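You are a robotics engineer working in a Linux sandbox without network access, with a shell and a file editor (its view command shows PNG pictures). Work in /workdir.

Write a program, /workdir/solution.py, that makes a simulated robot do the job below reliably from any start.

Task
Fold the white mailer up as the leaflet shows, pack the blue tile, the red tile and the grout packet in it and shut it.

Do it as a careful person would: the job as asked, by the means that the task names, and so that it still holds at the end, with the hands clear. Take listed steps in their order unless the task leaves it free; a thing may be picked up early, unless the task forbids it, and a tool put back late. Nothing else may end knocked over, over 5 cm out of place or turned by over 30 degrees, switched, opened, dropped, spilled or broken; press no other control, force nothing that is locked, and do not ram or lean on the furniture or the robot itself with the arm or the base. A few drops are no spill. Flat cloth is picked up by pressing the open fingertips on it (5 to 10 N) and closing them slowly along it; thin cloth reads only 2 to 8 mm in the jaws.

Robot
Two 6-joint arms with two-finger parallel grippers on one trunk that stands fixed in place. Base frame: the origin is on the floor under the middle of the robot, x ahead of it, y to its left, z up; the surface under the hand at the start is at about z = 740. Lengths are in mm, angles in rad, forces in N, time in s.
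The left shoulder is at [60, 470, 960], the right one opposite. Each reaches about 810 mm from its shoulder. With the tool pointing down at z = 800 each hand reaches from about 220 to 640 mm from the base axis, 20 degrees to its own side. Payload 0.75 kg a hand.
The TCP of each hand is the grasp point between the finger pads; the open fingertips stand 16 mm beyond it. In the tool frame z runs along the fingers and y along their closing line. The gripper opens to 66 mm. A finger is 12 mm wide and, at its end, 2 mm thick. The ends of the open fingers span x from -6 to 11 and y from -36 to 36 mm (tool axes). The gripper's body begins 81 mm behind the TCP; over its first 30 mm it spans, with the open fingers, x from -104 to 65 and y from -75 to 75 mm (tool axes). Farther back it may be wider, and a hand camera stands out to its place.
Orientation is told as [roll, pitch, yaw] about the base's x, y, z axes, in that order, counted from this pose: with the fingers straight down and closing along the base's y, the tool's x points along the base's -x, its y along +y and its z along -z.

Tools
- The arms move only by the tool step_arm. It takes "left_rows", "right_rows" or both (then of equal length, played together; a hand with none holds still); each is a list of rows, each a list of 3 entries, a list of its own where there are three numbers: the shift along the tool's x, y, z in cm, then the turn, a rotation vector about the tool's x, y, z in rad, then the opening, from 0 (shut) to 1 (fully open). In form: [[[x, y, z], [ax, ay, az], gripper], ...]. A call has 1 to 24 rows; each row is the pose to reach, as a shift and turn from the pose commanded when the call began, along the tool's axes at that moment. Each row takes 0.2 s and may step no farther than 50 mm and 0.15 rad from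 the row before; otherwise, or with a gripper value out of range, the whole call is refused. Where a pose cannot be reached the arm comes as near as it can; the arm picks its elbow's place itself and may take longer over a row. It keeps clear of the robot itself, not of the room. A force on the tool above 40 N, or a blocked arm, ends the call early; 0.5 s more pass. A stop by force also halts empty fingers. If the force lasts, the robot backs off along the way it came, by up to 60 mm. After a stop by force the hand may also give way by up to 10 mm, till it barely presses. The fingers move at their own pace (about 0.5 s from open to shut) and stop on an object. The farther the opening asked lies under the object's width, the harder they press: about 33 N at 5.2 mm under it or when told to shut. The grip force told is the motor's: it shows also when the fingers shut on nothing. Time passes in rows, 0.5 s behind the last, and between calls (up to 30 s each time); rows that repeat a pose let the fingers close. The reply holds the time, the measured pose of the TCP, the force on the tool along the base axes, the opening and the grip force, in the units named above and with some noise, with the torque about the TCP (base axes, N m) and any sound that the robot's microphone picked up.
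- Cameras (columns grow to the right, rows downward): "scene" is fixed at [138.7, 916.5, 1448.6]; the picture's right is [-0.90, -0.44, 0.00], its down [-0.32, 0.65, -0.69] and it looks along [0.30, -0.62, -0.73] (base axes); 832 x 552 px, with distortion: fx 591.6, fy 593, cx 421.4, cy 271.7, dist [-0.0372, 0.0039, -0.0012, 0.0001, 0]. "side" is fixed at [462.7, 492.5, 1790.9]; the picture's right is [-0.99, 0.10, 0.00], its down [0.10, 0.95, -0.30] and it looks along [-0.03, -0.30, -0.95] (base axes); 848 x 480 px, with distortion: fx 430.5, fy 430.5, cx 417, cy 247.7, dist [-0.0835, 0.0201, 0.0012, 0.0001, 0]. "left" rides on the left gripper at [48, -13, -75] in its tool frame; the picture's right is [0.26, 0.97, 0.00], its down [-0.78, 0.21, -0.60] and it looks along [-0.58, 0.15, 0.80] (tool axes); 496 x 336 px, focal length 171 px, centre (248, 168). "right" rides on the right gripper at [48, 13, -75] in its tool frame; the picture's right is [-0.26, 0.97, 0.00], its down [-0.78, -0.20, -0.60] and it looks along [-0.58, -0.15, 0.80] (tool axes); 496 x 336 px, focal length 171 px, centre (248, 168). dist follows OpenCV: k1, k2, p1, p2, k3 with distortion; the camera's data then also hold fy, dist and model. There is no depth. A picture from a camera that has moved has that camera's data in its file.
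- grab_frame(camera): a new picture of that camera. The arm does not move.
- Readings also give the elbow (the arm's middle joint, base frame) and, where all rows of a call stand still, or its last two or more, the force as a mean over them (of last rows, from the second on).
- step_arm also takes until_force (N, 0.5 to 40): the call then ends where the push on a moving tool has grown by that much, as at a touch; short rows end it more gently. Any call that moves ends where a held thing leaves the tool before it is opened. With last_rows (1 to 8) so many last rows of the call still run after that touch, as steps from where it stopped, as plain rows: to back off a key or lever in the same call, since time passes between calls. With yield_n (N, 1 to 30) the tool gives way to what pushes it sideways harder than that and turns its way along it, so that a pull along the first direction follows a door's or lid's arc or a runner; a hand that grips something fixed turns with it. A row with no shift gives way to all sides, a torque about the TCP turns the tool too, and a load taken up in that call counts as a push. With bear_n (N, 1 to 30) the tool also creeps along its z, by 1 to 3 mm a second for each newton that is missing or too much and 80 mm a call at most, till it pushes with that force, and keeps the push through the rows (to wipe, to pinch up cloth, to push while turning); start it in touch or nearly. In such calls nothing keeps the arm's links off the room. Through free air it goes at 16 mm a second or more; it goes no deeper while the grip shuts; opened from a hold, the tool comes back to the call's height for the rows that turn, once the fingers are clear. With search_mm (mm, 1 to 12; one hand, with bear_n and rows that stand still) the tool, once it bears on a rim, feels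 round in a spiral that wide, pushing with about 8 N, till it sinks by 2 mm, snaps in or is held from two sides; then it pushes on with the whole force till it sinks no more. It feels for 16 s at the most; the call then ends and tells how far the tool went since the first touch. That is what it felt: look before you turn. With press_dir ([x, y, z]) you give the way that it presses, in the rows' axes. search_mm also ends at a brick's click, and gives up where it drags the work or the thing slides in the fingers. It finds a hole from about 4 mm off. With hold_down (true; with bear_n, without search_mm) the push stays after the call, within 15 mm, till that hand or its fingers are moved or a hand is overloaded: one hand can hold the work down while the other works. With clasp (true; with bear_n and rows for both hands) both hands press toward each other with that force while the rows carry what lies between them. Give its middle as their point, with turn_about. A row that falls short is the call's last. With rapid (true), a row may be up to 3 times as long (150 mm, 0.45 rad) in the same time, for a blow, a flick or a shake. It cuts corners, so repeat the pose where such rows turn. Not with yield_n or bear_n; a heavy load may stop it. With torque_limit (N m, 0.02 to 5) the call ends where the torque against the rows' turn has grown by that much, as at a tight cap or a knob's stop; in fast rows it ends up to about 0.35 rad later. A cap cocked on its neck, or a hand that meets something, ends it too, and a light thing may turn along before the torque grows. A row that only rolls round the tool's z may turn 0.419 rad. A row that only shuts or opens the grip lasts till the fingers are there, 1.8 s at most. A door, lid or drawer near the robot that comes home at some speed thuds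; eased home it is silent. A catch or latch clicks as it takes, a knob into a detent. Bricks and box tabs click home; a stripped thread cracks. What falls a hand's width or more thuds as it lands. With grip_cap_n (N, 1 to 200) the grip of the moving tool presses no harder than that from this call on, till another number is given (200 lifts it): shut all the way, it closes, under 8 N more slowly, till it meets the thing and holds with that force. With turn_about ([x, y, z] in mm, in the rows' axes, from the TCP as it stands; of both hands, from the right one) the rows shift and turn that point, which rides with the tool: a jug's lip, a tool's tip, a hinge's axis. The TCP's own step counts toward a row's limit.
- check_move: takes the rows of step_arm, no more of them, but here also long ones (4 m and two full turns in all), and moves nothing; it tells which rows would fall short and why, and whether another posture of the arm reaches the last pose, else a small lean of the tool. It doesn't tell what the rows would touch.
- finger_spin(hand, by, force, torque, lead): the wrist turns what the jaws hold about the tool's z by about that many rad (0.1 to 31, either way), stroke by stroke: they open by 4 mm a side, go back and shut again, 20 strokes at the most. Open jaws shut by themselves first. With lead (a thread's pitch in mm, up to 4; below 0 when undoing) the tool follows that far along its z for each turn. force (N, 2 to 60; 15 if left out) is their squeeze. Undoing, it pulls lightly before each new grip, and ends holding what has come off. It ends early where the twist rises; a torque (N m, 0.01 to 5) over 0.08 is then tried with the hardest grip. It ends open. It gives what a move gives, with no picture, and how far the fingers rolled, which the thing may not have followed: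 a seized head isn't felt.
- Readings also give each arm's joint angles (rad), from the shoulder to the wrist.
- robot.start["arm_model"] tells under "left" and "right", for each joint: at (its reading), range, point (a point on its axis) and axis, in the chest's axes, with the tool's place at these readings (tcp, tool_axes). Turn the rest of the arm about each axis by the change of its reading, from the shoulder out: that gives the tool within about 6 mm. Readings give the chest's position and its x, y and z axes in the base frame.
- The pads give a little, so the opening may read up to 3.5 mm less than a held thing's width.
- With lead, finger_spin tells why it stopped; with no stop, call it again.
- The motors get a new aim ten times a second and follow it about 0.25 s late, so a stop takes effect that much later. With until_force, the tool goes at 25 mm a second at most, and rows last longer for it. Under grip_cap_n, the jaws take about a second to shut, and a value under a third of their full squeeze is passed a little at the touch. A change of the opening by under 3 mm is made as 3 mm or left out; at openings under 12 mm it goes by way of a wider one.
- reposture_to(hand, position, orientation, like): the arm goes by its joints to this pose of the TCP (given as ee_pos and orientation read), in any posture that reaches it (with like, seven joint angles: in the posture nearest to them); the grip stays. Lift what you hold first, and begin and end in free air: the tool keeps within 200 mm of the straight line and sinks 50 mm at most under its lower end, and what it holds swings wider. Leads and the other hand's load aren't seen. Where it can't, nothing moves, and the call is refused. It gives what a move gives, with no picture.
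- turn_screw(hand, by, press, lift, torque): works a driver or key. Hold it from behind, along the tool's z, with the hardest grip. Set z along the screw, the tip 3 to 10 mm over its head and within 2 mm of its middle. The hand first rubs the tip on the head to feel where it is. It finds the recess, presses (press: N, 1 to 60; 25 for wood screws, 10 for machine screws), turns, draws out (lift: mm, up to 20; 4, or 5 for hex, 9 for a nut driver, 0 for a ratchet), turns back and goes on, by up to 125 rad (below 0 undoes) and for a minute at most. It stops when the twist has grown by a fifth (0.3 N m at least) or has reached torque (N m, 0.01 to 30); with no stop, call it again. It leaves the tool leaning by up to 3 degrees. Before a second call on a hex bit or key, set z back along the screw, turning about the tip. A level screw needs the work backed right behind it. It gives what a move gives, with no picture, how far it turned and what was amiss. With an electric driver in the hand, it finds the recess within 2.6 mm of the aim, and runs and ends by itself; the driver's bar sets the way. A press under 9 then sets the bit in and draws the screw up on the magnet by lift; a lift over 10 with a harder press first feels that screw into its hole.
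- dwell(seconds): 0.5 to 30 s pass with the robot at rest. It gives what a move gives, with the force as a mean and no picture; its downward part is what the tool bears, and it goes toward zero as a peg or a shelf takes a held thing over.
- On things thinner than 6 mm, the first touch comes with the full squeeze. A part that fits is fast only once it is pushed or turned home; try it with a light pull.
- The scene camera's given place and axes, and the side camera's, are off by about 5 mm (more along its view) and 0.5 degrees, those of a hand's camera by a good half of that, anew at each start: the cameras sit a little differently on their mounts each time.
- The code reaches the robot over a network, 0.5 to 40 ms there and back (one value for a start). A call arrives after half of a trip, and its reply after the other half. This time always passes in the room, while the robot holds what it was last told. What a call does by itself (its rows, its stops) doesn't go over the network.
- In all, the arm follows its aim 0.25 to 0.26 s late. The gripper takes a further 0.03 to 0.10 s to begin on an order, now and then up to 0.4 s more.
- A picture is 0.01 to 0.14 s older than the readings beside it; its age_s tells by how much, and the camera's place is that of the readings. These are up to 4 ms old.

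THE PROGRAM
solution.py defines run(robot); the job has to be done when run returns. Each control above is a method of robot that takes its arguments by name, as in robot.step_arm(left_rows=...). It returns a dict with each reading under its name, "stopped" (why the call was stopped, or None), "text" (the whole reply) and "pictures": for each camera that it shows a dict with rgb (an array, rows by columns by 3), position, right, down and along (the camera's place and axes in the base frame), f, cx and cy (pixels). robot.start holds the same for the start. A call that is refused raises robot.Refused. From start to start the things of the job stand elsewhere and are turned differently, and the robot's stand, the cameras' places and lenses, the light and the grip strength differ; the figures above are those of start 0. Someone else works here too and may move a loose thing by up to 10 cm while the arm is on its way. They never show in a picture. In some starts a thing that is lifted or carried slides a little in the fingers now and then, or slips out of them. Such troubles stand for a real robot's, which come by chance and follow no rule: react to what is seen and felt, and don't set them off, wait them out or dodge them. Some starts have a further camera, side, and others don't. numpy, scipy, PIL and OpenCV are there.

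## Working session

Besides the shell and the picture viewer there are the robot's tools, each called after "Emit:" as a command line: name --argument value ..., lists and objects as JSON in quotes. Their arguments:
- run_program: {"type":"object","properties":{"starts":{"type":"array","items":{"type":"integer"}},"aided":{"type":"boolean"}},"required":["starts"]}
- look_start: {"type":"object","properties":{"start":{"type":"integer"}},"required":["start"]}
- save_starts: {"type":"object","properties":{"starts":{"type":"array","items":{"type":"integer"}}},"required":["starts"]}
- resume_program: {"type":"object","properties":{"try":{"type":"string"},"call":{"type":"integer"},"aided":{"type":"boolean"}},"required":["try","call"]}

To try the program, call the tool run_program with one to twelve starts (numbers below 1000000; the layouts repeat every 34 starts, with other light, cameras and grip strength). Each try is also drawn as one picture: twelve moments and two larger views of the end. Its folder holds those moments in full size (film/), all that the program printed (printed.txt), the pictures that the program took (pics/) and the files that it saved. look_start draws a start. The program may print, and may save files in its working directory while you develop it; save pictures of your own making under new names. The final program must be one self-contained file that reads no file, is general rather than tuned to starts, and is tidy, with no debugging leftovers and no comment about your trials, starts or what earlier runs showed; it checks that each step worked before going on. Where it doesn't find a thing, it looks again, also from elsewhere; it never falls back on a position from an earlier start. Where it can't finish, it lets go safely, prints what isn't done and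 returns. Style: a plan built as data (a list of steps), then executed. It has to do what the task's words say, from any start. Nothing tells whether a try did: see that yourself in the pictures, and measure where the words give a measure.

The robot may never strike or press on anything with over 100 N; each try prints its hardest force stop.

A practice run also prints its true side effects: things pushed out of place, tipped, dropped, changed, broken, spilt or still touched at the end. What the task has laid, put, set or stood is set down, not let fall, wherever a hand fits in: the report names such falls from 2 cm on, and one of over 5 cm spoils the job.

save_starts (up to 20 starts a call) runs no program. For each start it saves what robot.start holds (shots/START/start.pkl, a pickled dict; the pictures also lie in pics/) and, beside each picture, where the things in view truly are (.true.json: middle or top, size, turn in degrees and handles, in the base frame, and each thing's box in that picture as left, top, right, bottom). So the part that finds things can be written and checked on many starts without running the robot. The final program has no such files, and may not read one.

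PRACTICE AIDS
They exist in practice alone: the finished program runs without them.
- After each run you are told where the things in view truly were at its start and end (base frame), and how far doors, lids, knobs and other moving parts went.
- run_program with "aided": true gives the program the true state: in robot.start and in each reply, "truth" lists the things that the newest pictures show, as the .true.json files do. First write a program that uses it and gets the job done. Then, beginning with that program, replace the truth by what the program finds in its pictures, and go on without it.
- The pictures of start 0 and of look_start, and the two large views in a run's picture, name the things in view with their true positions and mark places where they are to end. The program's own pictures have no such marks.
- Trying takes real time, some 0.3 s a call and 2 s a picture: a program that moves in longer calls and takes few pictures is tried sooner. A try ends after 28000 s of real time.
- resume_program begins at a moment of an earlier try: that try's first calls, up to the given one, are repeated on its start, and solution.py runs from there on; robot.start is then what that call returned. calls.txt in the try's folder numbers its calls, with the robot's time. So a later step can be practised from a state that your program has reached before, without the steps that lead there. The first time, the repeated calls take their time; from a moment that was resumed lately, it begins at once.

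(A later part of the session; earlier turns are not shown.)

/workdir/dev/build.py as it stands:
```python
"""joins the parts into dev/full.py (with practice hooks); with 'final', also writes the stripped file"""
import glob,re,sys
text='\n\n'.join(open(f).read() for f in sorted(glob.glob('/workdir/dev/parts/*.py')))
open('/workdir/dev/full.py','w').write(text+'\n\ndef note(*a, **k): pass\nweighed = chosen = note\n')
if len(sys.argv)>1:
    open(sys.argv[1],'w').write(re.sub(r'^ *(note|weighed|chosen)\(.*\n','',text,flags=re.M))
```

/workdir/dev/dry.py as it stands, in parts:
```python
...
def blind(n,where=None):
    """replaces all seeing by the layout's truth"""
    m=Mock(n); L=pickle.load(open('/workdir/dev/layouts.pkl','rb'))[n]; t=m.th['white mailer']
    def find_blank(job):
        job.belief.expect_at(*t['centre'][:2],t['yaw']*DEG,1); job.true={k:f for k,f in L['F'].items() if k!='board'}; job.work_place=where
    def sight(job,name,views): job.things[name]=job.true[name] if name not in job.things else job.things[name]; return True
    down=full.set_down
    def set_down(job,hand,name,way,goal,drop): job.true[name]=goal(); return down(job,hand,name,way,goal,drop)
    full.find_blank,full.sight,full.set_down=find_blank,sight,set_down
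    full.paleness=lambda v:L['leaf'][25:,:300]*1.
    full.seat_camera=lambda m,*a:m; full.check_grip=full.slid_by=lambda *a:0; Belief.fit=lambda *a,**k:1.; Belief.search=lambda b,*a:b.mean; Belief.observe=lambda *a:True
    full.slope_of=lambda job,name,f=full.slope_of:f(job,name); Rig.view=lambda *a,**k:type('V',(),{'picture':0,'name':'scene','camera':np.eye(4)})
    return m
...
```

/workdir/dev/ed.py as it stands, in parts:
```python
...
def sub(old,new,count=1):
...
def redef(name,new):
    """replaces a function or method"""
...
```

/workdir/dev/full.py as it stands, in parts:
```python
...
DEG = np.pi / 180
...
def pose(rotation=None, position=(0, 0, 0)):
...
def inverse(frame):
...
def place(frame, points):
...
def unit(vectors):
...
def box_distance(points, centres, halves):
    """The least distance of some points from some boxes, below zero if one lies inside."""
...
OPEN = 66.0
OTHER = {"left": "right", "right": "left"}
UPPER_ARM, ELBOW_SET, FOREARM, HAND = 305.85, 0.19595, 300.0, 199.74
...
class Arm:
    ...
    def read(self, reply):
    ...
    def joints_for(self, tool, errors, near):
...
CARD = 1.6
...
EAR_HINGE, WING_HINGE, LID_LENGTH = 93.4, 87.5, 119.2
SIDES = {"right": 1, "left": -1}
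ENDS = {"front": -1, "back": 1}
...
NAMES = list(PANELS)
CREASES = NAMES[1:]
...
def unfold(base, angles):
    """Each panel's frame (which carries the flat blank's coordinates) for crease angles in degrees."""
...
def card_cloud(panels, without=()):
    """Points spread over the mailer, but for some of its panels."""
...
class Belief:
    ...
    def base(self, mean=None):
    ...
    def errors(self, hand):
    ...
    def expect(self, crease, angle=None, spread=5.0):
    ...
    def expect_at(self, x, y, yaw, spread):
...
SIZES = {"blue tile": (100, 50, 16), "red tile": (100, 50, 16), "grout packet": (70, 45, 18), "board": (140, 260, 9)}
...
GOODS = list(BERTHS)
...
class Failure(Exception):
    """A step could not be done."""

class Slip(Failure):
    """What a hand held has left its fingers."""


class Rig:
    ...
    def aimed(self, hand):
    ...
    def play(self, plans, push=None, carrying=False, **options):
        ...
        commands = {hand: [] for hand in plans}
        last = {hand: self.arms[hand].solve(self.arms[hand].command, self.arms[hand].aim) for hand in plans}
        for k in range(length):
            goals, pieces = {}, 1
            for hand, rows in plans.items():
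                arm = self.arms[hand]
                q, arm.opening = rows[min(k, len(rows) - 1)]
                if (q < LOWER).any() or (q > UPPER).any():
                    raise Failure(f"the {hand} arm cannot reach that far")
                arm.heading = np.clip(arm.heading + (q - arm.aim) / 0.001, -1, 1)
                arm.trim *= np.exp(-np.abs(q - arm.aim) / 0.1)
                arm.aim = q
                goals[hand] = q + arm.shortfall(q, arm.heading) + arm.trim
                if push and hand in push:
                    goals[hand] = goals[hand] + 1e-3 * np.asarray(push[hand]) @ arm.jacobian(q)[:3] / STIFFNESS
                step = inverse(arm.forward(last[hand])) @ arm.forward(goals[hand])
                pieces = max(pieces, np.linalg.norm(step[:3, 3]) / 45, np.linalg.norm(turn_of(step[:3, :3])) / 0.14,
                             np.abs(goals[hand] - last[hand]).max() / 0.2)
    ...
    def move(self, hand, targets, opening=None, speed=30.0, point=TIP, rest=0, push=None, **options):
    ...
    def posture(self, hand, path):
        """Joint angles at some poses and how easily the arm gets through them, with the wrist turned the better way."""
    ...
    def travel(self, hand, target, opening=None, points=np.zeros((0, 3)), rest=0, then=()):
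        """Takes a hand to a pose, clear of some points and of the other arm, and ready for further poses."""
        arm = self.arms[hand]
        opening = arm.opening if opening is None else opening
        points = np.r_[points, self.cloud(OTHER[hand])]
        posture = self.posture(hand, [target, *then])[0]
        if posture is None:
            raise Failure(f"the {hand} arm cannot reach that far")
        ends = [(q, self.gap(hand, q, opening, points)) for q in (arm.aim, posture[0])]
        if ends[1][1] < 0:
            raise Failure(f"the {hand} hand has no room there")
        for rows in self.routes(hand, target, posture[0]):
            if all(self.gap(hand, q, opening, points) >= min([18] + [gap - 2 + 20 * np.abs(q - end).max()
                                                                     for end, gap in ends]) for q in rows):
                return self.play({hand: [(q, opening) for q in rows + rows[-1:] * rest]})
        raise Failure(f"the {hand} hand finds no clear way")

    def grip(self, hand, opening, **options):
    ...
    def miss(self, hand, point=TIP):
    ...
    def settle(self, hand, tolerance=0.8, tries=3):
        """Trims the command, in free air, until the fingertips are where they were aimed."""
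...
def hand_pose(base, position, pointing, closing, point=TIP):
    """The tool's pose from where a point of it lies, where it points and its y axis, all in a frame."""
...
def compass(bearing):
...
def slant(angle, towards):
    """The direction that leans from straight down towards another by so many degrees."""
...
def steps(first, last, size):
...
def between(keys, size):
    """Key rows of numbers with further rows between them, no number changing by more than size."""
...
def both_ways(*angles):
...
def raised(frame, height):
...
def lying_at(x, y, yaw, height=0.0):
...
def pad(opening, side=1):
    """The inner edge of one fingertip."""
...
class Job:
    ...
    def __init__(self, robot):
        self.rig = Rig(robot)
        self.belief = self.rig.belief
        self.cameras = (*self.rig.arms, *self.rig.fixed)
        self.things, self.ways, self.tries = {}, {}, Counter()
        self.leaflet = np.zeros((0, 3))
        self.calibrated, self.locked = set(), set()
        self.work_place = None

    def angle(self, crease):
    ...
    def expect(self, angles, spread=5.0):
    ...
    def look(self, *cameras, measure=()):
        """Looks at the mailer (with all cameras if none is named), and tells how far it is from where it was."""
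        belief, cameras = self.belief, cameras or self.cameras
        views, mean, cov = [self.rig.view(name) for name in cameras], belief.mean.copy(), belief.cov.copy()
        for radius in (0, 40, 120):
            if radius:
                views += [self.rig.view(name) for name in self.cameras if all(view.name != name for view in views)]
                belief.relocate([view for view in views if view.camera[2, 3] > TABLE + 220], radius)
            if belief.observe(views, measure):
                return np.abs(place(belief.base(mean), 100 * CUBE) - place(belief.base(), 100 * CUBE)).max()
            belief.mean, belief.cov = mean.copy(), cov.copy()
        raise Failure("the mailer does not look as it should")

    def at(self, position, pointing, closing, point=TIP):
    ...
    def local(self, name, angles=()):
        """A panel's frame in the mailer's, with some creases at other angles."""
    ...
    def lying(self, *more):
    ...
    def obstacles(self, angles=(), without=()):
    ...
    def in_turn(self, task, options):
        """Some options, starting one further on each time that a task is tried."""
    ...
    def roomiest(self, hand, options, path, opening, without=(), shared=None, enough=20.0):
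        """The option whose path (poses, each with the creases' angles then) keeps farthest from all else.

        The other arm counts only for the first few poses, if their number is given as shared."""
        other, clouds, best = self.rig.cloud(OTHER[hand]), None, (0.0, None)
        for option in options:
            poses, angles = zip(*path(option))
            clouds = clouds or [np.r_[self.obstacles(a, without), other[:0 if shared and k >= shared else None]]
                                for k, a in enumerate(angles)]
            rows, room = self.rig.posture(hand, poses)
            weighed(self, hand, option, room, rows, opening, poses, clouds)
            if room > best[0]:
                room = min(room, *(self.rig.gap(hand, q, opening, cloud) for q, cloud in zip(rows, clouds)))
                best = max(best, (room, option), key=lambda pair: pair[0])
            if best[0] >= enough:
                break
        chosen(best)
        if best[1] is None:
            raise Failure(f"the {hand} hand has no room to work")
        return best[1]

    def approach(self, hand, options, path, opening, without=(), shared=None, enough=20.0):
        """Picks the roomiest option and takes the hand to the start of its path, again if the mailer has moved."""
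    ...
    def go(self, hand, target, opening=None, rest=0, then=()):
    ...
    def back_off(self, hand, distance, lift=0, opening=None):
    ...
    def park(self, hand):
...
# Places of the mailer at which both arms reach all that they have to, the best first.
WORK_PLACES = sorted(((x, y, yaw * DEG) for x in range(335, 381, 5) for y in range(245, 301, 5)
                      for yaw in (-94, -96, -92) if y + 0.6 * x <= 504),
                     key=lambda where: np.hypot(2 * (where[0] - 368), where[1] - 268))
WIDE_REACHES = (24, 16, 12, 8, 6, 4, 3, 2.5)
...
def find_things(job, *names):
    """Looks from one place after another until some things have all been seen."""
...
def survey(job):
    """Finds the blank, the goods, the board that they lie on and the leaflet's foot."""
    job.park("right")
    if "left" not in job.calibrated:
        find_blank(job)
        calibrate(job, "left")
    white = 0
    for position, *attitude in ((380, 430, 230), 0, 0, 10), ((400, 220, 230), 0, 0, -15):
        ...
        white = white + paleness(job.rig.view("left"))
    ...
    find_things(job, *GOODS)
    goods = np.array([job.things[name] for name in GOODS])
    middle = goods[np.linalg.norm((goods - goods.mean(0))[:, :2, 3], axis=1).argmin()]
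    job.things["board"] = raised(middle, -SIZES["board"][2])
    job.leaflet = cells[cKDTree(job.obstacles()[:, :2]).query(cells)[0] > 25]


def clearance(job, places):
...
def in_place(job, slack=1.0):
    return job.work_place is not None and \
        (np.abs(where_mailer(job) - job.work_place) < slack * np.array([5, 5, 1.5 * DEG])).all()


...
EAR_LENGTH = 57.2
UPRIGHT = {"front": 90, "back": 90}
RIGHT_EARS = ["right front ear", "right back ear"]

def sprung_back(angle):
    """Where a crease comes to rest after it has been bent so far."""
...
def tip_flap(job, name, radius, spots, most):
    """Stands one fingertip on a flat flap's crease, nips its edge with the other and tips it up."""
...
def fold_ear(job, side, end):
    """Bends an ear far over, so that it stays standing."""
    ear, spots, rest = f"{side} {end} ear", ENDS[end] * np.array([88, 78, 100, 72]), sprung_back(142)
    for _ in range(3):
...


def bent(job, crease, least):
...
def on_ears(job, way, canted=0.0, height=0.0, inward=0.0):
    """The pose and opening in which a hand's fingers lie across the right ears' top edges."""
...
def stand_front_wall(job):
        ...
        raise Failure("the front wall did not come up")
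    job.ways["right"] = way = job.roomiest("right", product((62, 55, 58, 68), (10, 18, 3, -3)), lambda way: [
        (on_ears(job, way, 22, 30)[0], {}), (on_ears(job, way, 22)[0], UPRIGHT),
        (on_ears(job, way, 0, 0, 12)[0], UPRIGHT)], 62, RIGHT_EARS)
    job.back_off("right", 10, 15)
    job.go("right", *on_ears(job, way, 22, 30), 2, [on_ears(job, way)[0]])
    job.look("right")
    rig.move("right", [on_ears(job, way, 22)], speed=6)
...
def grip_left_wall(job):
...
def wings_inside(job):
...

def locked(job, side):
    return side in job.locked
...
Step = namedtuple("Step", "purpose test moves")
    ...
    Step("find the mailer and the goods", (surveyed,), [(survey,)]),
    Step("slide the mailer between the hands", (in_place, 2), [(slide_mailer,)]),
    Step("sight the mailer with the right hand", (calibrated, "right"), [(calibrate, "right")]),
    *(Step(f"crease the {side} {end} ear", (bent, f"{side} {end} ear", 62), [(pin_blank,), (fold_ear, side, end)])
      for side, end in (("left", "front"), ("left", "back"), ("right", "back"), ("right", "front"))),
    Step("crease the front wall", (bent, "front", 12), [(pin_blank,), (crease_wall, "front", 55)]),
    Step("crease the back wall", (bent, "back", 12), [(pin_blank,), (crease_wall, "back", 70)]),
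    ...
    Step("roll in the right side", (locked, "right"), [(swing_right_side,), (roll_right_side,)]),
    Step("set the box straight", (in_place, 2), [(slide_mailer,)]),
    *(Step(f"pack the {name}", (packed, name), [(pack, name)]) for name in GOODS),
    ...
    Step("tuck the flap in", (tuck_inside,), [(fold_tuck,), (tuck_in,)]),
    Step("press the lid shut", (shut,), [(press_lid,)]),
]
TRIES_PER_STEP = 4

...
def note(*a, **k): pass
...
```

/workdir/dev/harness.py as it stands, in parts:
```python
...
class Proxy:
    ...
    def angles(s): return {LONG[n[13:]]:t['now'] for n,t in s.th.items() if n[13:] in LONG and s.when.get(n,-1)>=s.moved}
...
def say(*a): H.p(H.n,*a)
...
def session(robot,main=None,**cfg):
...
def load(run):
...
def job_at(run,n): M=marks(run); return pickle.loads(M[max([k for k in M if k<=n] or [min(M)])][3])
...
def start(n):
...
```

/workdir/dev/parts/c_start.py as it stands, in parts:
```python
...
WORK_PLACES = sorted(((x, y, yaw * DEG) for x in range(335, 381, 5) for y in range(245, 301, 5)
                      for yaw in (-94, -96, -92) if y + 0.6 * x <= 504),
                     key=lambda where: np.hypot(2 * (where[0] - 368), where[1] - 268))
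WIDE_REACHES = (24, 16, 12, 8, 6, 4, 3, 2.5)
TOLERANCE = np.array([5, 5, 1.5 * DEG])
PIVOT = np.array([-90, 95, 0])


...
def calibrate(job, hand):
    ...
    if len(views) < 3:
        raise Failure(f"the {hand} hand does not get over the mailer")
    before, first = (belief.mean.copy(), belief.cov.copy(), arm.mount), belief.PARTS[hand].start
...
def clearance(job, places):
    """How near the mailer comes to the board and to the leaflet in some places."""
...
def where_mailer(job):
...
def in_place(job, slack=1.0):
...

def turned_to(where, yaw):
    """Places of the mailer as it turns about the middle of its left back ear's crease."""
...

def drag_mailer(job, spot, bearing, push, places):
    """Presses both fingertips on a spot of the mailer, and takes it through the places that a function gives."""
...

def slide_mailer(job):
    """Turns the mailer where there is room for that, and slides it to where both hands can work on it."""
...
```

```bash
cd /workdir/dev; cat > /tmp/e.py <<'E'
import sys; sys.path.insert(0,'/workdir/dev')
from ed import *
redef('turned_to',''); redef('drag_mailer',''); redef('slide_mailer','')
sub('''TOLERANCE = np.array([5, 5, 1.5 * DEG])
PIVOT = np.array([-90, 95, 0])
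''','')
open('/workdir/dev/parts/e_tow.py','w').write('''# -------------------------------------------------------- moving the mailer

EARS = [("left", "front"), ("left", "back"), ("right", "back"), ("right", "front")]


def grip_ear(job, side, end):
    """Tips an ear up if it lies flat, gets a finger under it, grips it by its faces and stands it up."""
    rig, ear, s, e, gap = job.rig, f"{side} {end} ear", SIDES[side], ENDS[end], 32

    def tool(way, angle, opening=0.0, out=0.0):
        yaw, spin = way
        lie = job.local(ear, {ear: max(angle, 40)})[:3, :3]
        return job.at(place(job.local(ear, {ear: angle}), [s * (EAR_HINGE + EAR_LENGTH), e * 90, -CARD / 2]),
                      lie @ (compass(yaw) * [-s, 1, 1]), spin * lie[:, 2], pad(opening + CARD, -spin) + (out - 18) * W)

    def path(way):
        first = max(job.angle(ear), 18)
        return [(tool(way, *key), {ear: key[0]}) for key in ((first, gap + 10, 50), (first, gap, 0), (80, 0, 0))]

    options = list(product(both_ways(0, 15, 30), (1, -1)))
    job.roomiest("left", options, path, gap, job.lying(ear), enough=1)
    tip_flap(job, ear, EAR_LENGTH, e * EAR_SPOTS, 48)
    way = job.approach("left", options, path, gap, job.lying(ear), enough=10)
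    first = job.angle(ear)
    rig.move("left", tool(way, first, gap + 10, 26), speed=8, rest=1)
    rig.settle("left")
    rig.move("left", [tool(way, first, gap + 10, 9), tool(way, first + 4, gap + 3)], speed=5)
    note(job, "under", cam="left")
    rig.move("left", [(tool(way, *key), key[1]) for key in between([(first + 4, gap), (max(first, 38), 14)], 6)])
    rig.move("left", tool(way, max(first, 40)))
    rig.grip("left", 0)
    note(job, "grip", cam="left")
    rig.move("left", [tool(way, angle) for angle in steps(max(first, 40), 80, 7)], rest=1)
    job.expect({ear: 80})
    job.look("left", *rig.fixed, measure=[ear])
    if not bent(job, ear, 68):
        raise Failure(f"the {ear} is not between the fingers")


def grip_mailer(job):
    if "left" in job.locked:
        return grip_left_wall(job)
    for ear in job.in_turn("tow", EARS):
        with suppress(NoRoom):
            return grip_ear(job, *ear)
    raise Failure("the left hand finds no hold on the mailer")


def way_round(job, here, goal):
    """Places that lead the mailer to a goal, turning where there is room for that."""
    spots = sorted(product(range(320, 441, 30), range(240, 451, 35)), key=lambda xy: np.hypot(*(xy - here[:2])))
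    ways = [[here, goal]] + [[here, (*spot, here[2]), (*spot, goal[2]), goal] for spot in spots]
    enough = min(*clearance(job, [here, goal]), 13) - 3
    return max((between(way, [12, 12, 2.5 * DEG]) for way in ways), key=lambda way: min(*clearance(job, way), enough))


def slide_mailer(job):
    """Grips the mailer and slides it to where both hands can work on it."""
    rig = job.rig
    if job.work_place is None:
        job.work_place = max(WORK_PLACES, key=lambda where: min(*clearance(job, [where]), 16))
    job.park("right")
    grip_mailer(job)
    for _ in range(4):
        if in_place(job, 0.6):
            break
        hold = inverse(lying_at(*where_mailer(job))) @ rig.aimed("left")
        note(job, f"route {where_mailer(job) * [1, 1, 1 / DEG]} to {job.work_place * np.array([1, 1, 1 / DEG])}")
        rig.move("left", [lying_at(*where) @ hold for where in way_round(job, where_mailer(job), job.work_place)], rest=1)
        note(job, "slid")
        job.belief.expect_at(*job.work_place, 10)
        job.look("left", *rig.fixed)
    rig.grip("left", 14)
    job.back_off("left", 75)
    job.look("left", *rig.fixed, measure=[name for name in CREASES if "ear" in name and 70 < job.angle(name) < 87])
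''')
sub('''RIGHT_EARS = [''','''EAR_SPOTS = np.array([88, 78, 100, 72])
RIGHT_EARS = [''')
sub('ENDS[end] * np.array([88, 78, 100, 72])','ENDS[end] * EAR_SPOTS')
sub('''class Slip(Failure):''','''class NoRoom(Failure):
    """A hand cannot get to where it is wanted."""


class Slip(Failure):''')
sub('''            raise Failure(f"the {hand} arm cannot reach that far")
        ends''','''            raise NoRoom(f"the {hand} arm cannot reach that far")
        ends''')
for t in ('has no room there','finds no clear way','has no room to work'): sub('Failure(f"the {hand} hand '+t,'NoRoom(f"the {hand} hand '+t)
sub('''
      for side, end in (("left", "front"), ("left", "back"), ("right", "back"), ("right", "front"))),''','''
      for side, end in EARS),''')
sub('''return job.work_place is not None and \\
        (np''','''return job.work_place is not None and (np''')
E
python3 /tmp/e.py; sed -i 's/\n*$//' parts/c_start.py; STOP=slide python3 dry.py "range(34)" | grep -v ^Could | sed -E 's/ \([0-9]+s\)//' | tr '\n' '|' | cut -c1-2500
```

```text
0 t=101 slide_mailer~0|1 t=93 |2 t=93 |3 t=95 ?~3 PRINT Could not slide the mailer between the hands: the left arm cannot reach that far @play:879 < move:926 < back_off:1153 < slide_mailer:1862 |4 t=89 |5 t=94 |6 t=95 |7 t=91 slide_mailer~3|8 t=95 |9 t=93 |10 t=95 |11 t=96 slide_mailer~0|12 t=94 |13 t=98 slide_mailer~0|14 t=94 PRINT Could not slide the mailer between the hands: the left arm cannot reach that far @play:879 < move:926 < back_off:1153 < slide_mailer:1862 |15 t=99 |16 t=96 |17 t=99 slide_mailer~0|18 t=97 |19 t=87 |20 t=94 |21 t=91 PRINT Could not slide the mailer between the hands: the left arm cannot reach that far @play:879 < move:926 < back_off:1153 < slide_mailer:1862 |22 t=94 slide_mailer~0|23 t=95 slide_mailer~0|24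 t=96 slide_mailer~0|25 t=95 |26 t=97 slide_mailer~0|27 t=94 slide_mailer~0|28 t=90 |29 t=91 |30 t=97 slide_mailer~0|31 t=93 PRINT Could not slide the mailer between the hands: the left arm cannot reach that far @play:879 < move:926 < back_off:1153 < slide_mailer:1862 |32 t=94 PRINT Could not slide the mailer between the hands: the left arm cannot reach that far @play:879 < move:926 < back_off:1153 < slide_mailer:1862 |33 t=97 slide_mailer~0|
```

```bash
cd /workdir/dev; cat > /tmp/e.py <<'E'
import sys; sys.path.insert(0,'/workdir/dev')
from ed import *
redef('grip_mailer','')
redef('grip_ear','''
def on_ear(job, way, angle, opening=0.0, out=0.0):
    """The pose in which an ear's edge, at some angle, lies on the left hand's lower finger."""
    (side, end), yaw, spin = way
    ear, s = f"{side} {end} ear", SIDES[side]
    lie = job.local(ear, {ear: max(angle, 40)})[:3, :3]
    return job.at(place(job.local(ear, {ear: angle}), [s * (EAR_HINGE + EAR_LENGTH), ENDS[end] * 90, -CARD / 2]),
                  lie @ (compass(yaw) * [-s, 1, 1]), spin * lie[:, 2], pad(opening + CARD, -spin) + (out - 18) * W)


def grip_ear(job):
    """Tips an ear up if it lies flat, gets a finger under it, grips it by its faces and stands it up."""
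    rig, gap, ears = job.rig, 32, {where: "%s %s ear" % where for where in EARS}

    def path(way):
        first, shift = max(job.angle(ears[way[0]]), 18), lying_at(*job.work_place) @ inverse(job.belief.base())
        return [(on_ear(job, way, *key), {}) for key in ((first, gap + 10, 50), (first, gap), (80,))] + [
            (shift @ on_ear(job, way, 80, 0, out), {}) for out in (0, 45)]

    options = list(product(job.in_turn("tow", EARS), both_ways(0, 15, 30), (1, -1)))
    where = job.roomiest("left", options, path, gap, NAMES, enough=10)[0]
    tip_flap(job, ears[where], EAR_LENGTH, ENDS[where[1]] * EAR_SPOTS, 48)
    way = job.approach("left", (way for way in options if way[0] == where), path, gap, NAMES, enough=10)
    first, tool = job.angle(ears[where]), partial(on_ear, job, way)
    rig.move("left", tool(first, gap + 10, 26), speed=8, rest=1)
    rig.settle("left")
    rig.move("left", [tool(first, gap + 10, 9), tool(first + 4, gap + 3)], speed=5)
    note(job, "under", cam="left")
    rig.move("left", [(tool(*key), key[1]) for key in between([(first + 4, gap), (max(first, 38), 14)], 6)]
             + [(tool(max(first, 40)), 14)])
    rig.grip("left", 0)
    note(job, "grip", cam="left")
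    rig.move("left", [tool(angle) for angle in steps(max(first, 40), 80, 7)], rest=1)
    job.expect({ears[where]: 80})
    job.look("left", *rig.fixed, measure=[ears[where]])
    if not bent(job, ears[where], 68):
        raise Failure(f"the {ears[where]} is not between the fingers")
    return ears[where]
''')
sub('''    grip_mailer(job)
''','''    ears = [] if "left" in job.locked else [grip_ear(job)]
    if not ears:
        grip_left_wall(job)
''')
sub('''    job.back_off("left", 75)
    job.look("left", *rig.fixed, measure=[name for name in CREASES if "ear" in name and 70 < job.angle(name) < 87])
''','''    job.back_off("left", 45 if ears else 70)
    job.expect(dict.fromkeys(ears, sprung_back(80)))
    job.look("left", *rig.fixed, measure=ears)
''')
E
python3 /tmp/e.py;  STOP=slide python3 dry.py "range(34)" | grep -v ^Could | sed -E 's/ t=[0-9]+ \([0-9]+s\)//' | tr '\n' '|' | cut -c1-1500
cat > exp.py <<'E'
from harness import *
def run(robot): session(robot,fails=0,stop='fold_ear left back')
E
```

```text
0 |1 |2 |3 slide_mailer~3|4 |5 |6 |7 |8 |9 |10 |11 |12 |13 |14 |15 |16 |17 |18 |19 |20 |21 |22 |23 |24 |25 |26 |27 |28 |29 |30 |31 |32 |33 |
```

```bash
cd /workdir/dev; cat > /tmp/r.py <<'E'
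import sys; sys.path.insert(0,'/workdir/dev')
from harness import *
import harness
job=job_at('60:32',248); rig=job.rig
print(job.belief.errors('left')[:3],job.belief.errors('right')[:3],where_mailer(job))
job.expect({'front':90})
for x,y in ((360,270),(380,290),(390,295)):
    job.belief.expect_at(x,y,-95*DEG,1); o=[]
    for way in product((62,55,68,74),(10,18)):
        T=[on_ears(job,way,22,30)[0],on_ears(job,way,22)[0],on_ears(job,way,0,0,12)[0]]
        rows,e=rig.posture('right',T); a=rig.arms['right']
        o.append((way,round(max(e,-99)),[round(606-np.linalg.norm(place(t,[0,0,-HAND])-a.shoulder-job.belief.errors('right')[:3])) for t in T]))
    print(x,y,o)
E
python3 /tmp/r.py
```

```text
[1.  2.7 0.1] [-9.  -3.8 -0.9] [370.  290.   -1.6]
360 270 [((62, 10), -99, [72, 70, 45]), ((62, 18), 10, [71, 68, 46]), ((55, 10), -99, [62, 61, 34]), ((55, 18), 11, [61, 60, 35]), ((68, 10), 21, [78, 75, 52]), ((68, 18), 21, [77, 73, 52]), ((74, 10), 22, [81, 77, 56]), ((74, 18), 23, [80, 75, 57])]
380 290 [((62, 10), -99, [46, 44, 18]), ((62, 18), -99, [45, 42, 19]), ((55, 10), -99, [36, 35, 7]), ((55, 18), -99, [35, 34, 8]), ((68, 10), -99, [51, 49, 25]), ((68, 18), -99, [50, 47, 26]), ((74, 10), -99, [54, 51, 29]), ((74, 18), -99, [53, 49, 30])]
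390 295 [((62, 10), -99, [37, 35, 9]), ((62, 18), -99, [36, 34, 10]), ((55, 10), -99, [27, 26, -2]), ((55, 18), -99, [26, 25, -1]), ((68, 10), -99, [42, 40, 16]), ((68, 18), -99, [41, 38, 17]), ((74, 10), -99, [45, 42, 20]), ((74, 18), -99, [44, 40, 21])]
```

```bash
cd /workdir/dev; cat > /tmp/r.py <<'E'
import sys; sys.path.insert(0,'/workdir/dev')
from harness import *
np.set_printoptions(precision=2)
job=job_at('60:32',248); rig=job.rig; a=rig.arms['right']; E=job.belief.errors('right')
job.expect({'front':90})
for x,y,yaw in ((340,260,-95),(360,270,-95),(380,290,-95),(380,290,-90),(380,290,-100)):
    job.belief.expect_at(x,y,yaw*DEG,1)
    for way in product((55,62,68),(10,)):
        T=[on_ears(job,way,22,30)[0],on_ears(job,way,22)[0],on_ears(job,way,11)[0],on_ears(job,way,0,0,12)[0]]
        q=np.array([1,.5,1,0,.5,0]); Q=np.array([q:=a.joints_for(t,E,q) for t in T[::-1]][::-1])
        print(x,y,yaw,way,round(max(rig.posture('right',T)[1],-99)),'q4',Q[:,3],'q5',Q[:,4],'q6',Q[:,5])
E
python3 /tmp/r.py
```

```text
340 260 -95 (55, 10) -99 q4 [1.26 0.71 1.17 0.86] q5 [-0.03 -0.06  0.1   0.28] q6 [-1.8  -1.25 -1.58 -1.12]
340 260 -95 (62, 10) 19 q4 [-0.09 -0.08 -0.66 -1.39] q5 [-0.16 -0.21 -0.16 -0.19] q6 [-0.45 -0.46  0.26  1.14]
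340 260 -95 (68, 10) 21 q4 [-0.27 -0.24 -0.53 -0.9 ] q5 [-0.31 -0.36 -0.32 -0.29] q6 [-0.28 -0.3   0.13  0.67]
360 270 -95 (55, 10) -99 q4 [2.27 1.31 0.68 0.68] q5 [-0.02 -0.01  0.16  0.35] q6 [-2.83 -1.87 -1.1  -0.95]
360 270 -95 (62, 10) -99 q4 [2.85 2.92 2.13 1.42] q5 [0.18 0.23 0.21 0.28] q6 [-3.41 -3.47 -2.54 -1.67]
360 270 -95 (68, 10) 21 q4 [-0.4  -0.35 -0.69 -1.14] q5 [-0.26 -0.3  -0.27 -0.26] q6 [-0.16 -0.2   0.29  0.9 ]
380 290 -95 (55, 10) -99 q4 [-0.24 -0.32  0.35  0.43] q5 [0.2  0.15 0.28 0.52] q6 [-0.33 -0.25 -0.78 -0.69]
380 290 -95 (62, 10) -99 q4 [2.06 2.52 1.38 0.92] q5 [0.09 0.13 0.19 0.35] q6 [-2.62 -3.08 -1.79 -1.16]
380 290 -95 (68, 10) -99 q4 [2.51 2.6  2.12 1.53] q5 [0.25 0.28 0.28 0.32] q6 [-3.06 -3.16 -2.52 -1.76]
380 290 -90 (55, 10) -99 q4 [0.39 0.52 0.6  0.47] q5 [0.23 0.19 0.37 0.7 ] q6 [-1.01 -1.15 -1.07 -0.75]
380 290 -90 (62, 10) -99 q4 [1.53 1.78 1.26 0.9 ] q5 [0.21 0.21 0.31 0.48] q6 [-2.14 -2.4  -1.72 -1.18]
380 290 -90 (68, 10) -99 q4 [2.04 2.16 1.77 1.34] q5 [0.31 0.34 0.37 0.44] q6 [-2.65 -2.77 -2.22 -1.6 ]
380 290 -100 (55, 10) -99 q4 [-0.78 -0.96 -0.11  0.27] q5 [0.25 0.22 0.24 0.42] q6 [ 0.27  0.45 -0.26 -0.48]
380 290 -100 (62, 10) -99 q4 [1.06 0.67 1.63 0.8 ] q5 [-0.04 -0.07  0.07  0.23] q6 [-1.56 -1.18 -1.99 -0.99]
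380 290 -100 (68, 10) -99 q4 [ 0.01 -0.   -0.48 -1.31] q5 [-0.15 -0.19 -0.14 -0.13] q6 [-0.51 -0.5   0.13  1.13]
```

```bash
cd /workdir/dev; cat > /tmp/e.py <<'E'
import sys; sys.path.insert(0,'/workdir/dev')
from ed import *
sub('''WORK_PLACES = sorted(((x, y, yaw * DEG) for x in range(335, 381, 5) for y in range(245, 301, 5)
                      for yaw in (-94, -96, -92) if y + 0.6 * x <= 504),
                     key=lambda where: np.hypot(2 * (where[0] - 368), where[1] - 268))''','''WORK_PLACES = sorted(((x, y, -94 * DEG) for x in range(335, 376, 5) for y in range(245, 286, 5) if y + 0.6 * x <= 492),
                     key=lambda where: np.hypot(2 * (where[0] - 362), where[1] - 262))''')
sub('''    goods = np.array([job.things[name] for name in GOODS])
    middle = goods[np.linalg.norm((goods - goods.mean(0))[:, :2, 3], axis=1).argmin()]
    job.things["board"] = raised(middle, -SIZES["board"][2])
''','''    goods = np.array([job.things[name][:2, 3] for name in GOODS])
    row = np.linalg.svd(goods - goods.mean(0))[2][0]
    job.things["board"] = job.board_home = lying_at(*goods.mean(0), np.arctan2(-row[0], row[1]))
''')
sub('''    job.leaflet = cells[cKDTree(job.obstacles()[:, :2]).query(cells)[0] > 25]
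''','''    job.leaflet = cells[cKDTree(job.obstacles()[:, :2]).query(cells)[0] > 25]
    lay_out(job)
''')
sub('self.work_place = None','self.work_place = self.board_home = self.board_aside = None')
redef('clearance','''
def clearance(job, places, board=None):
    """How near the mailer comes to the board and to the leaflet in some places."""
    board = job.things["board"] if board is None else board
    card = card_cloud(unfold(np.eye(4), job.belief.angles())) * [1, 1, 0]
    card = np.concatenate([place(lying_at(*where), card) for where in places])
    return (box_distance(place(inverse(board), card), np.zeros(3), np.multiply(SIZES["board"], [0.5, 0.5, 50])),
            cKDTree(job.leaflet).query(card[card[:, 0] > 500, :2], distance_upper_bound=60)[0].min(initial=60))


def lay_out(job):
    """Picks the place to work at, and the least shift of the board that leaves room there."""
    rooms = np.array([min(clearance(job, [where])[1], 16) for where in WORK_PLACES])
    places = [where for where, room in zip(WORK_PLACES, rooms) if room >= rooms.max() - 2]
    headings = [heading for heading in (U, -U, V, -V) if job.board_home[1, :3] @ heading < -0.4]
    for distance, heading, job.work_place in product((0, 20, 30, *range(50, 160, 15)), headings, places):
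        job.board_aside = job.board_home @ pose(None, distance * heading)
        if clearance(job, [job.work_place], job.board_aside)[0] > (18 if distance else 10):
            return
''')
sub('job.work_place is not None and ','')
sub('''    if job.work_place is None:
        job.work_place = max(WORK_PLACES, key=lambda where: min(*clearance(job, [where]), 16))
''','')
redef('slide_mailer','''
def tow(job):
    """Slides the mailer, which the left hand grips, to where both hands can work on it."""
    rig = job.rig
    for _ in range(3):
        if in_place(job):
            return
        here = where_mailer(job)
        hold = inverse(lying_at(*here)) @ rig.aimed("left")
        note(job, f"route {here * [1, 1, 1 / DEG]} to {job.work_place * np.array([1, 1, 1 / DEG])}")
        rig.move("left", [lying_at(*where) @ hold for where in way_round(job, here, job.work_place)], rest=1)
        note(job, "slid")
        job.belief.expect_at(*job.work_place, 10)
        job.look("left", *rig.fixed)


def slide_mailer(job):
    job.park("right")
    ears = [] if "left" in job.locked else [grip_ear(job)]
    if not ears:
        grip_left_wall(job)
    tow(job)
    job.rig.grip("left", 14)
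    job.back_off("left", 45 if ears else 70)
    job.expect(dict.fromkeys(ears, sprung_back(80)))
    job.look("left", *job.rig.fixed, measure=ears)


def push_board(job, hand, goal):
    """Pushes the board along one of its axes, with both fingertips against its edge."""
    rig, board = job.rig, job.things["board"]
    heading = unit(place(inverse(board), goal[:3, 3])).round()

    def tool(way, frame, clear=0.0, lift=0.0):
        tilt, spin = way
        edge = -heading * (np.abs(heading) @ SIZES["board"] / 2 + 4.5 + clear)
        return hand_pose(frame, edge + (4.5 + lift) * W, slant(tilt, heading), spin * np.cross(W, heading))

    def path(way):
        return [(tool(way, *key), {}) for key in ((board, 15, 45), (board, 15), (goal, 0), (goal, 15, 45))]

    job.park(OTHER[hand])
    way = job.roomiest(hand, product((20, 10, 30, 40), (1, -1)), path, OPEN, job.lying(*SIZES), enough=8)
    poses = [frame for frame, _ in path(way)]
    job.go(hand, poses[0], OPEN, 0, poses[1:])
    rig.move(hand, poses[1], speed=10, rest=1)
    rig.settle(hand)
    rig.move(hand, poses[2], speed=5, rest=2)
    note(job, "pushed", hand, hand)
    short = max(rig.miss(hand) @ board[:3, :3] @ heading, 0)
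    job.things["board"] = goal @ pose(None, -short * heading)
    rig.move(hand, [tool(way, goal, short + 10), tool(way, goal, short + 10, 45)], speed=10)


def push_board_aside(job):
    before = np.array([job.things[name][:3, 3] - job.things["board"][:3, 3] for name in GOODS])
    push_board(job, "left", job.board_aside)
    find_things(job, *GOODS)
    job.things["board"][:2, 3] = np.median([job.things[name][:3, 3] for name in GOODS] - before, 0)[:2]


def push_board_back(job):
    push_board(job, "right", job.board_home)


def board_aside(job):
    return "right" in job.locked or clearance(job, [job.work_place])[0] > 7


def board_back(job):
    return np.linalg.norm((job.things["board"] - job.board_home)[:2, 3]) < 35
''')
sub('''    Step("slide the mailer between the hands", (in_place, 2), [(slide_mailer,)]),''','''    Step("push the board aside", (board_aside,), [(push_board_aside,)]),
    Step("slide the mailer between the hands", (within_reach,), [(slide_mailer,)]),''')
sub('Step("set the box straight", (in_place, 2),','Step("set the box straight", (within_reach,),')
sub('''[(press_lid,)]),
''','''[(press_lid,)]),
    Step("push the board back", (board_back,), [(push_board_back,)]),
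''')
sub('''def locked(job, side):''','''def within_reach(job):
    return in_place(job, 2) or wings_inside(job)


def locked(job, side):''')
sub('slack * np.array([5, 5, 1.5 * DEG])','slack * np.array([4, 4, 1.2 * DEG])')
sub('''    job.ways["right"] = way = job.roomiest("right", product((62, 55, 58, 68)''','''    job.back_off("right", 10, 15)
    tow(job)
    job.ways["right"] = way = job.roomiest("right", product((62, 55, 58, 68)''')
sub('''62, RIGHT_EARS)
    job.back_off("right", 10, 15)
''','''62, RIGHT_EARS)
''')
s=open('dry.py').read()
s=s.replace("    full.find_blank,","""    shove=full.push_board
    def push_board(job,hand,goal):
        M=goal@inverse(job.things['board']); say('!shove',M[:2,3].round()); shove(job,hand,goal)
        if hand=='left':
            for k in GOODS: job.things[k]=job.true[k]=M@job.true[k]
    full.push_board=push_board
    full.find_blank,""",1); open('dry.py','w').write(s)
E
python3 /tmp/e.py; python3 - <<'E'
import pickle,sys,numpy as np
sys.path.insert(0,'/workdir/dev')
from harness import *
L=pickle.load(open('/workdir/dev/layouts.pkl','rb'))
for n in range(34):
    th=start(n)[1]; F=L[n]['F']; P=np.array([F[k][:2,3] for k in GOODS]); d=np.sort(np.linalg.norm(P-np.roll(P,1,0),axis=1))
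    if np.abs(d-[85,85,170]).max()>10: print(n,P.round().tolist(),[(k[:4],th[k]['centre'][:2],th[k]['yaw']) for k in GOODS+['sample board'] if k in th])
E
```

```text
0 [[382.0, 8.0], [429.0, -63.0], [460.0, -164.0]] [('blue', [375.0, 4.0], -146.0), ('red ', [421.0, -68.0], -146.0), ('grou', [466.0, -140.0], -151.0), ('samp', [421.0, -68.0], -148.0)]
3 [[535.0, -105.0], [503.0, -171.0], [464.0, -254.0]] [('blue', [532.0, -102.0], 156.0), ('red ', [494.0, -178.0], 156.0), ('grou', [456.0, -255.0], 151.0), ('samp', [494.0, -178.0], 154.0)]
11 [[476.0, -169.0], [403.0, -111.0], [309.0, -55.0]] [('blue', [442.0, -162.0], 53.0), ('red ', [376.0, -109.0], 53.0), ('grou', [310.0, -56.0], 48.0), ('samp', [376.0, -109.0], 51.0)]
15 [[593.0, 33.0], [513.0, -2.0], [434.0, -56.0]] [('blue', [596.0, 39.0], 126.0), ('red ', [525.0, -9.0], 126.0), ('grou', [455.0, -57.0], 121.0), ('samp', [525.0, -9.0], 124.0)]
18 [[353.0, 74.0], [393.0, -18.0], [391.0, -108.0]] [('blue', [343.0, 82.0], -162.0), ('red ', [366.0, 1.0], -162.0), ('grou', [390.0, -81.0], -167.0), ('samp', [366.0, 1.0], -164.0)]
20 [[445.0, -250.0], [530.0, -208.0], [618.0, -168.0]] [('blue', [470.0, -253.0], -61.0), ('red ', [545.0, -214.0], -61.0), ('grou', [621.0, -175.0], -66.0), ('samp', [545.0, -214.0], -63.0)]
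23 [[511.0, -56.0], [479.0, -116.0], [458.0, -179.0]] [('blue', [501.0, -22.0], 168.0), ('red ', [480.0, -104.0], 168.0), ('grou', [460.0, -187.0], 163.0)]
24 [[580.0, -77.0], [492.0, -54.0], [405.0, -35.0]] [('blue', [551.0, -97.0], 75.0), ('red ', [470.0, -72.0], 75.0), ('grou', [389.0, -47.0], 70.0), ('samp', [470.0, -72.0], 73.0)]
25 [[366.0, -122.0], [423.0, -148.0], [492.0, -236.0]] [('blue', [360.0, -114.0], -131.0), ('red ', [422.0, -173.0], -131.0), ('grou', [484.0, -231.0], -136.0), ('samp', [422.0, -173.0], -133.0)]
26 [[412.0, -128.0], [410.0, -40.0], [419.0, 57.0]] [('blue', [418.0, -134.0], 0.0), ('red ', [420.0, -49.0], 0.0), ('grou', [422.0, 36.0], -5.0), ('samp', [420.0, -49.0], -2.0)]
31 [[627.0, -146.0], [553.0, -100.0], [490.0, -60.0]] [('blue', [629.0, -143.0], 62.0), ('red ', [556.0, -100.0], 62.0), ('grou', [482.0, -57.0], 57.0), ('samp', [556.0, -100.0], 60.0)]
32 [[368.0, -49.0], [375.0, -132.0], [427.0, -222.0]] [('blue', [348.0, -29.0], -162.0), ('red ', [372.0, -111.0], -162.0), ('grou', [395.0, -192.0], -167.0), ('samp', [372.0, -111.0], -164.0)]
```

```bash
cd /workdir/dev; python3 - <<'E'
import pickle,sys,numpy as np
from harness import *
L=pickle.load(open('layouts.pkl','rb'))
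for n in range(34):
    th={}
    for d in glob.glob('/workdir/shots/*'):
        if int(d.split('/')[-1])%34==n: th.update(start(int(d.split('/')[-1]))[1])
    for k in GOODS:
        if k in th: L[n]['F'][k]=lying_at(*th[k]['centre'][:2],th[k]['yaw']*DEG,9)
        else: print(n,'no',k,L[n]['F'][k][:2,3],end='; ')
    if n==10: print([(k,t['centre'],t['yaw']) for k,t in th.items() if 'mailer ' not in k])
pickle.dump(L,open('layouts.pkl','wb'))
E
python3 dry.py "range(34)" > /tmp/all.txt; grep -v ^Could /tmp/all.txt | sed -E 's/ t=[0-9]+ \([0-9]+s\)//; s/PRINT Could not press the lid shut: it did not come out as it should @//; s/PRINT Could not//; s/as it should//' | tr '\n' '|' | cut -c1-4000
```

```text
[('white mailer', [378.0, 314.0, 741.0], -69.0), ('blue tile', [502.0, -40.0, 757.0], 83.0), ('red tile', [418.0, -27.0, 757.0], 83.0), ('grout packet', [335.0, -13.0, 758.0], 78.0)]
0 !shove [ 16. -25.]  |1  |2  |3 slide_mailer~3  |4  |5  pack the grout packet: it did not come out  @ |6 !shove [ 24. -18.]  |7  |8 !shove [ -4. -30.]  |9  |10 !shove [ -5. -30.]  pack the blue tile: it did not come out  @ |11  pack the blue tile: it did not come out  @ |12  |13  |14  |15  |16 !shove [ -7. -65.]  pack the red tile: it did not come out  @ |17 roll_right_side~2  |18 !shove [  30. -106.]  |19  |20  pack the grout packet: it did not come out  @ |21  |22  pack the blue tile: it did not come out  @ |23  |24  |25  |26 !shove [ -2. -65.]  |27  |28  |29  |30  |31  |32  |33  |
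```

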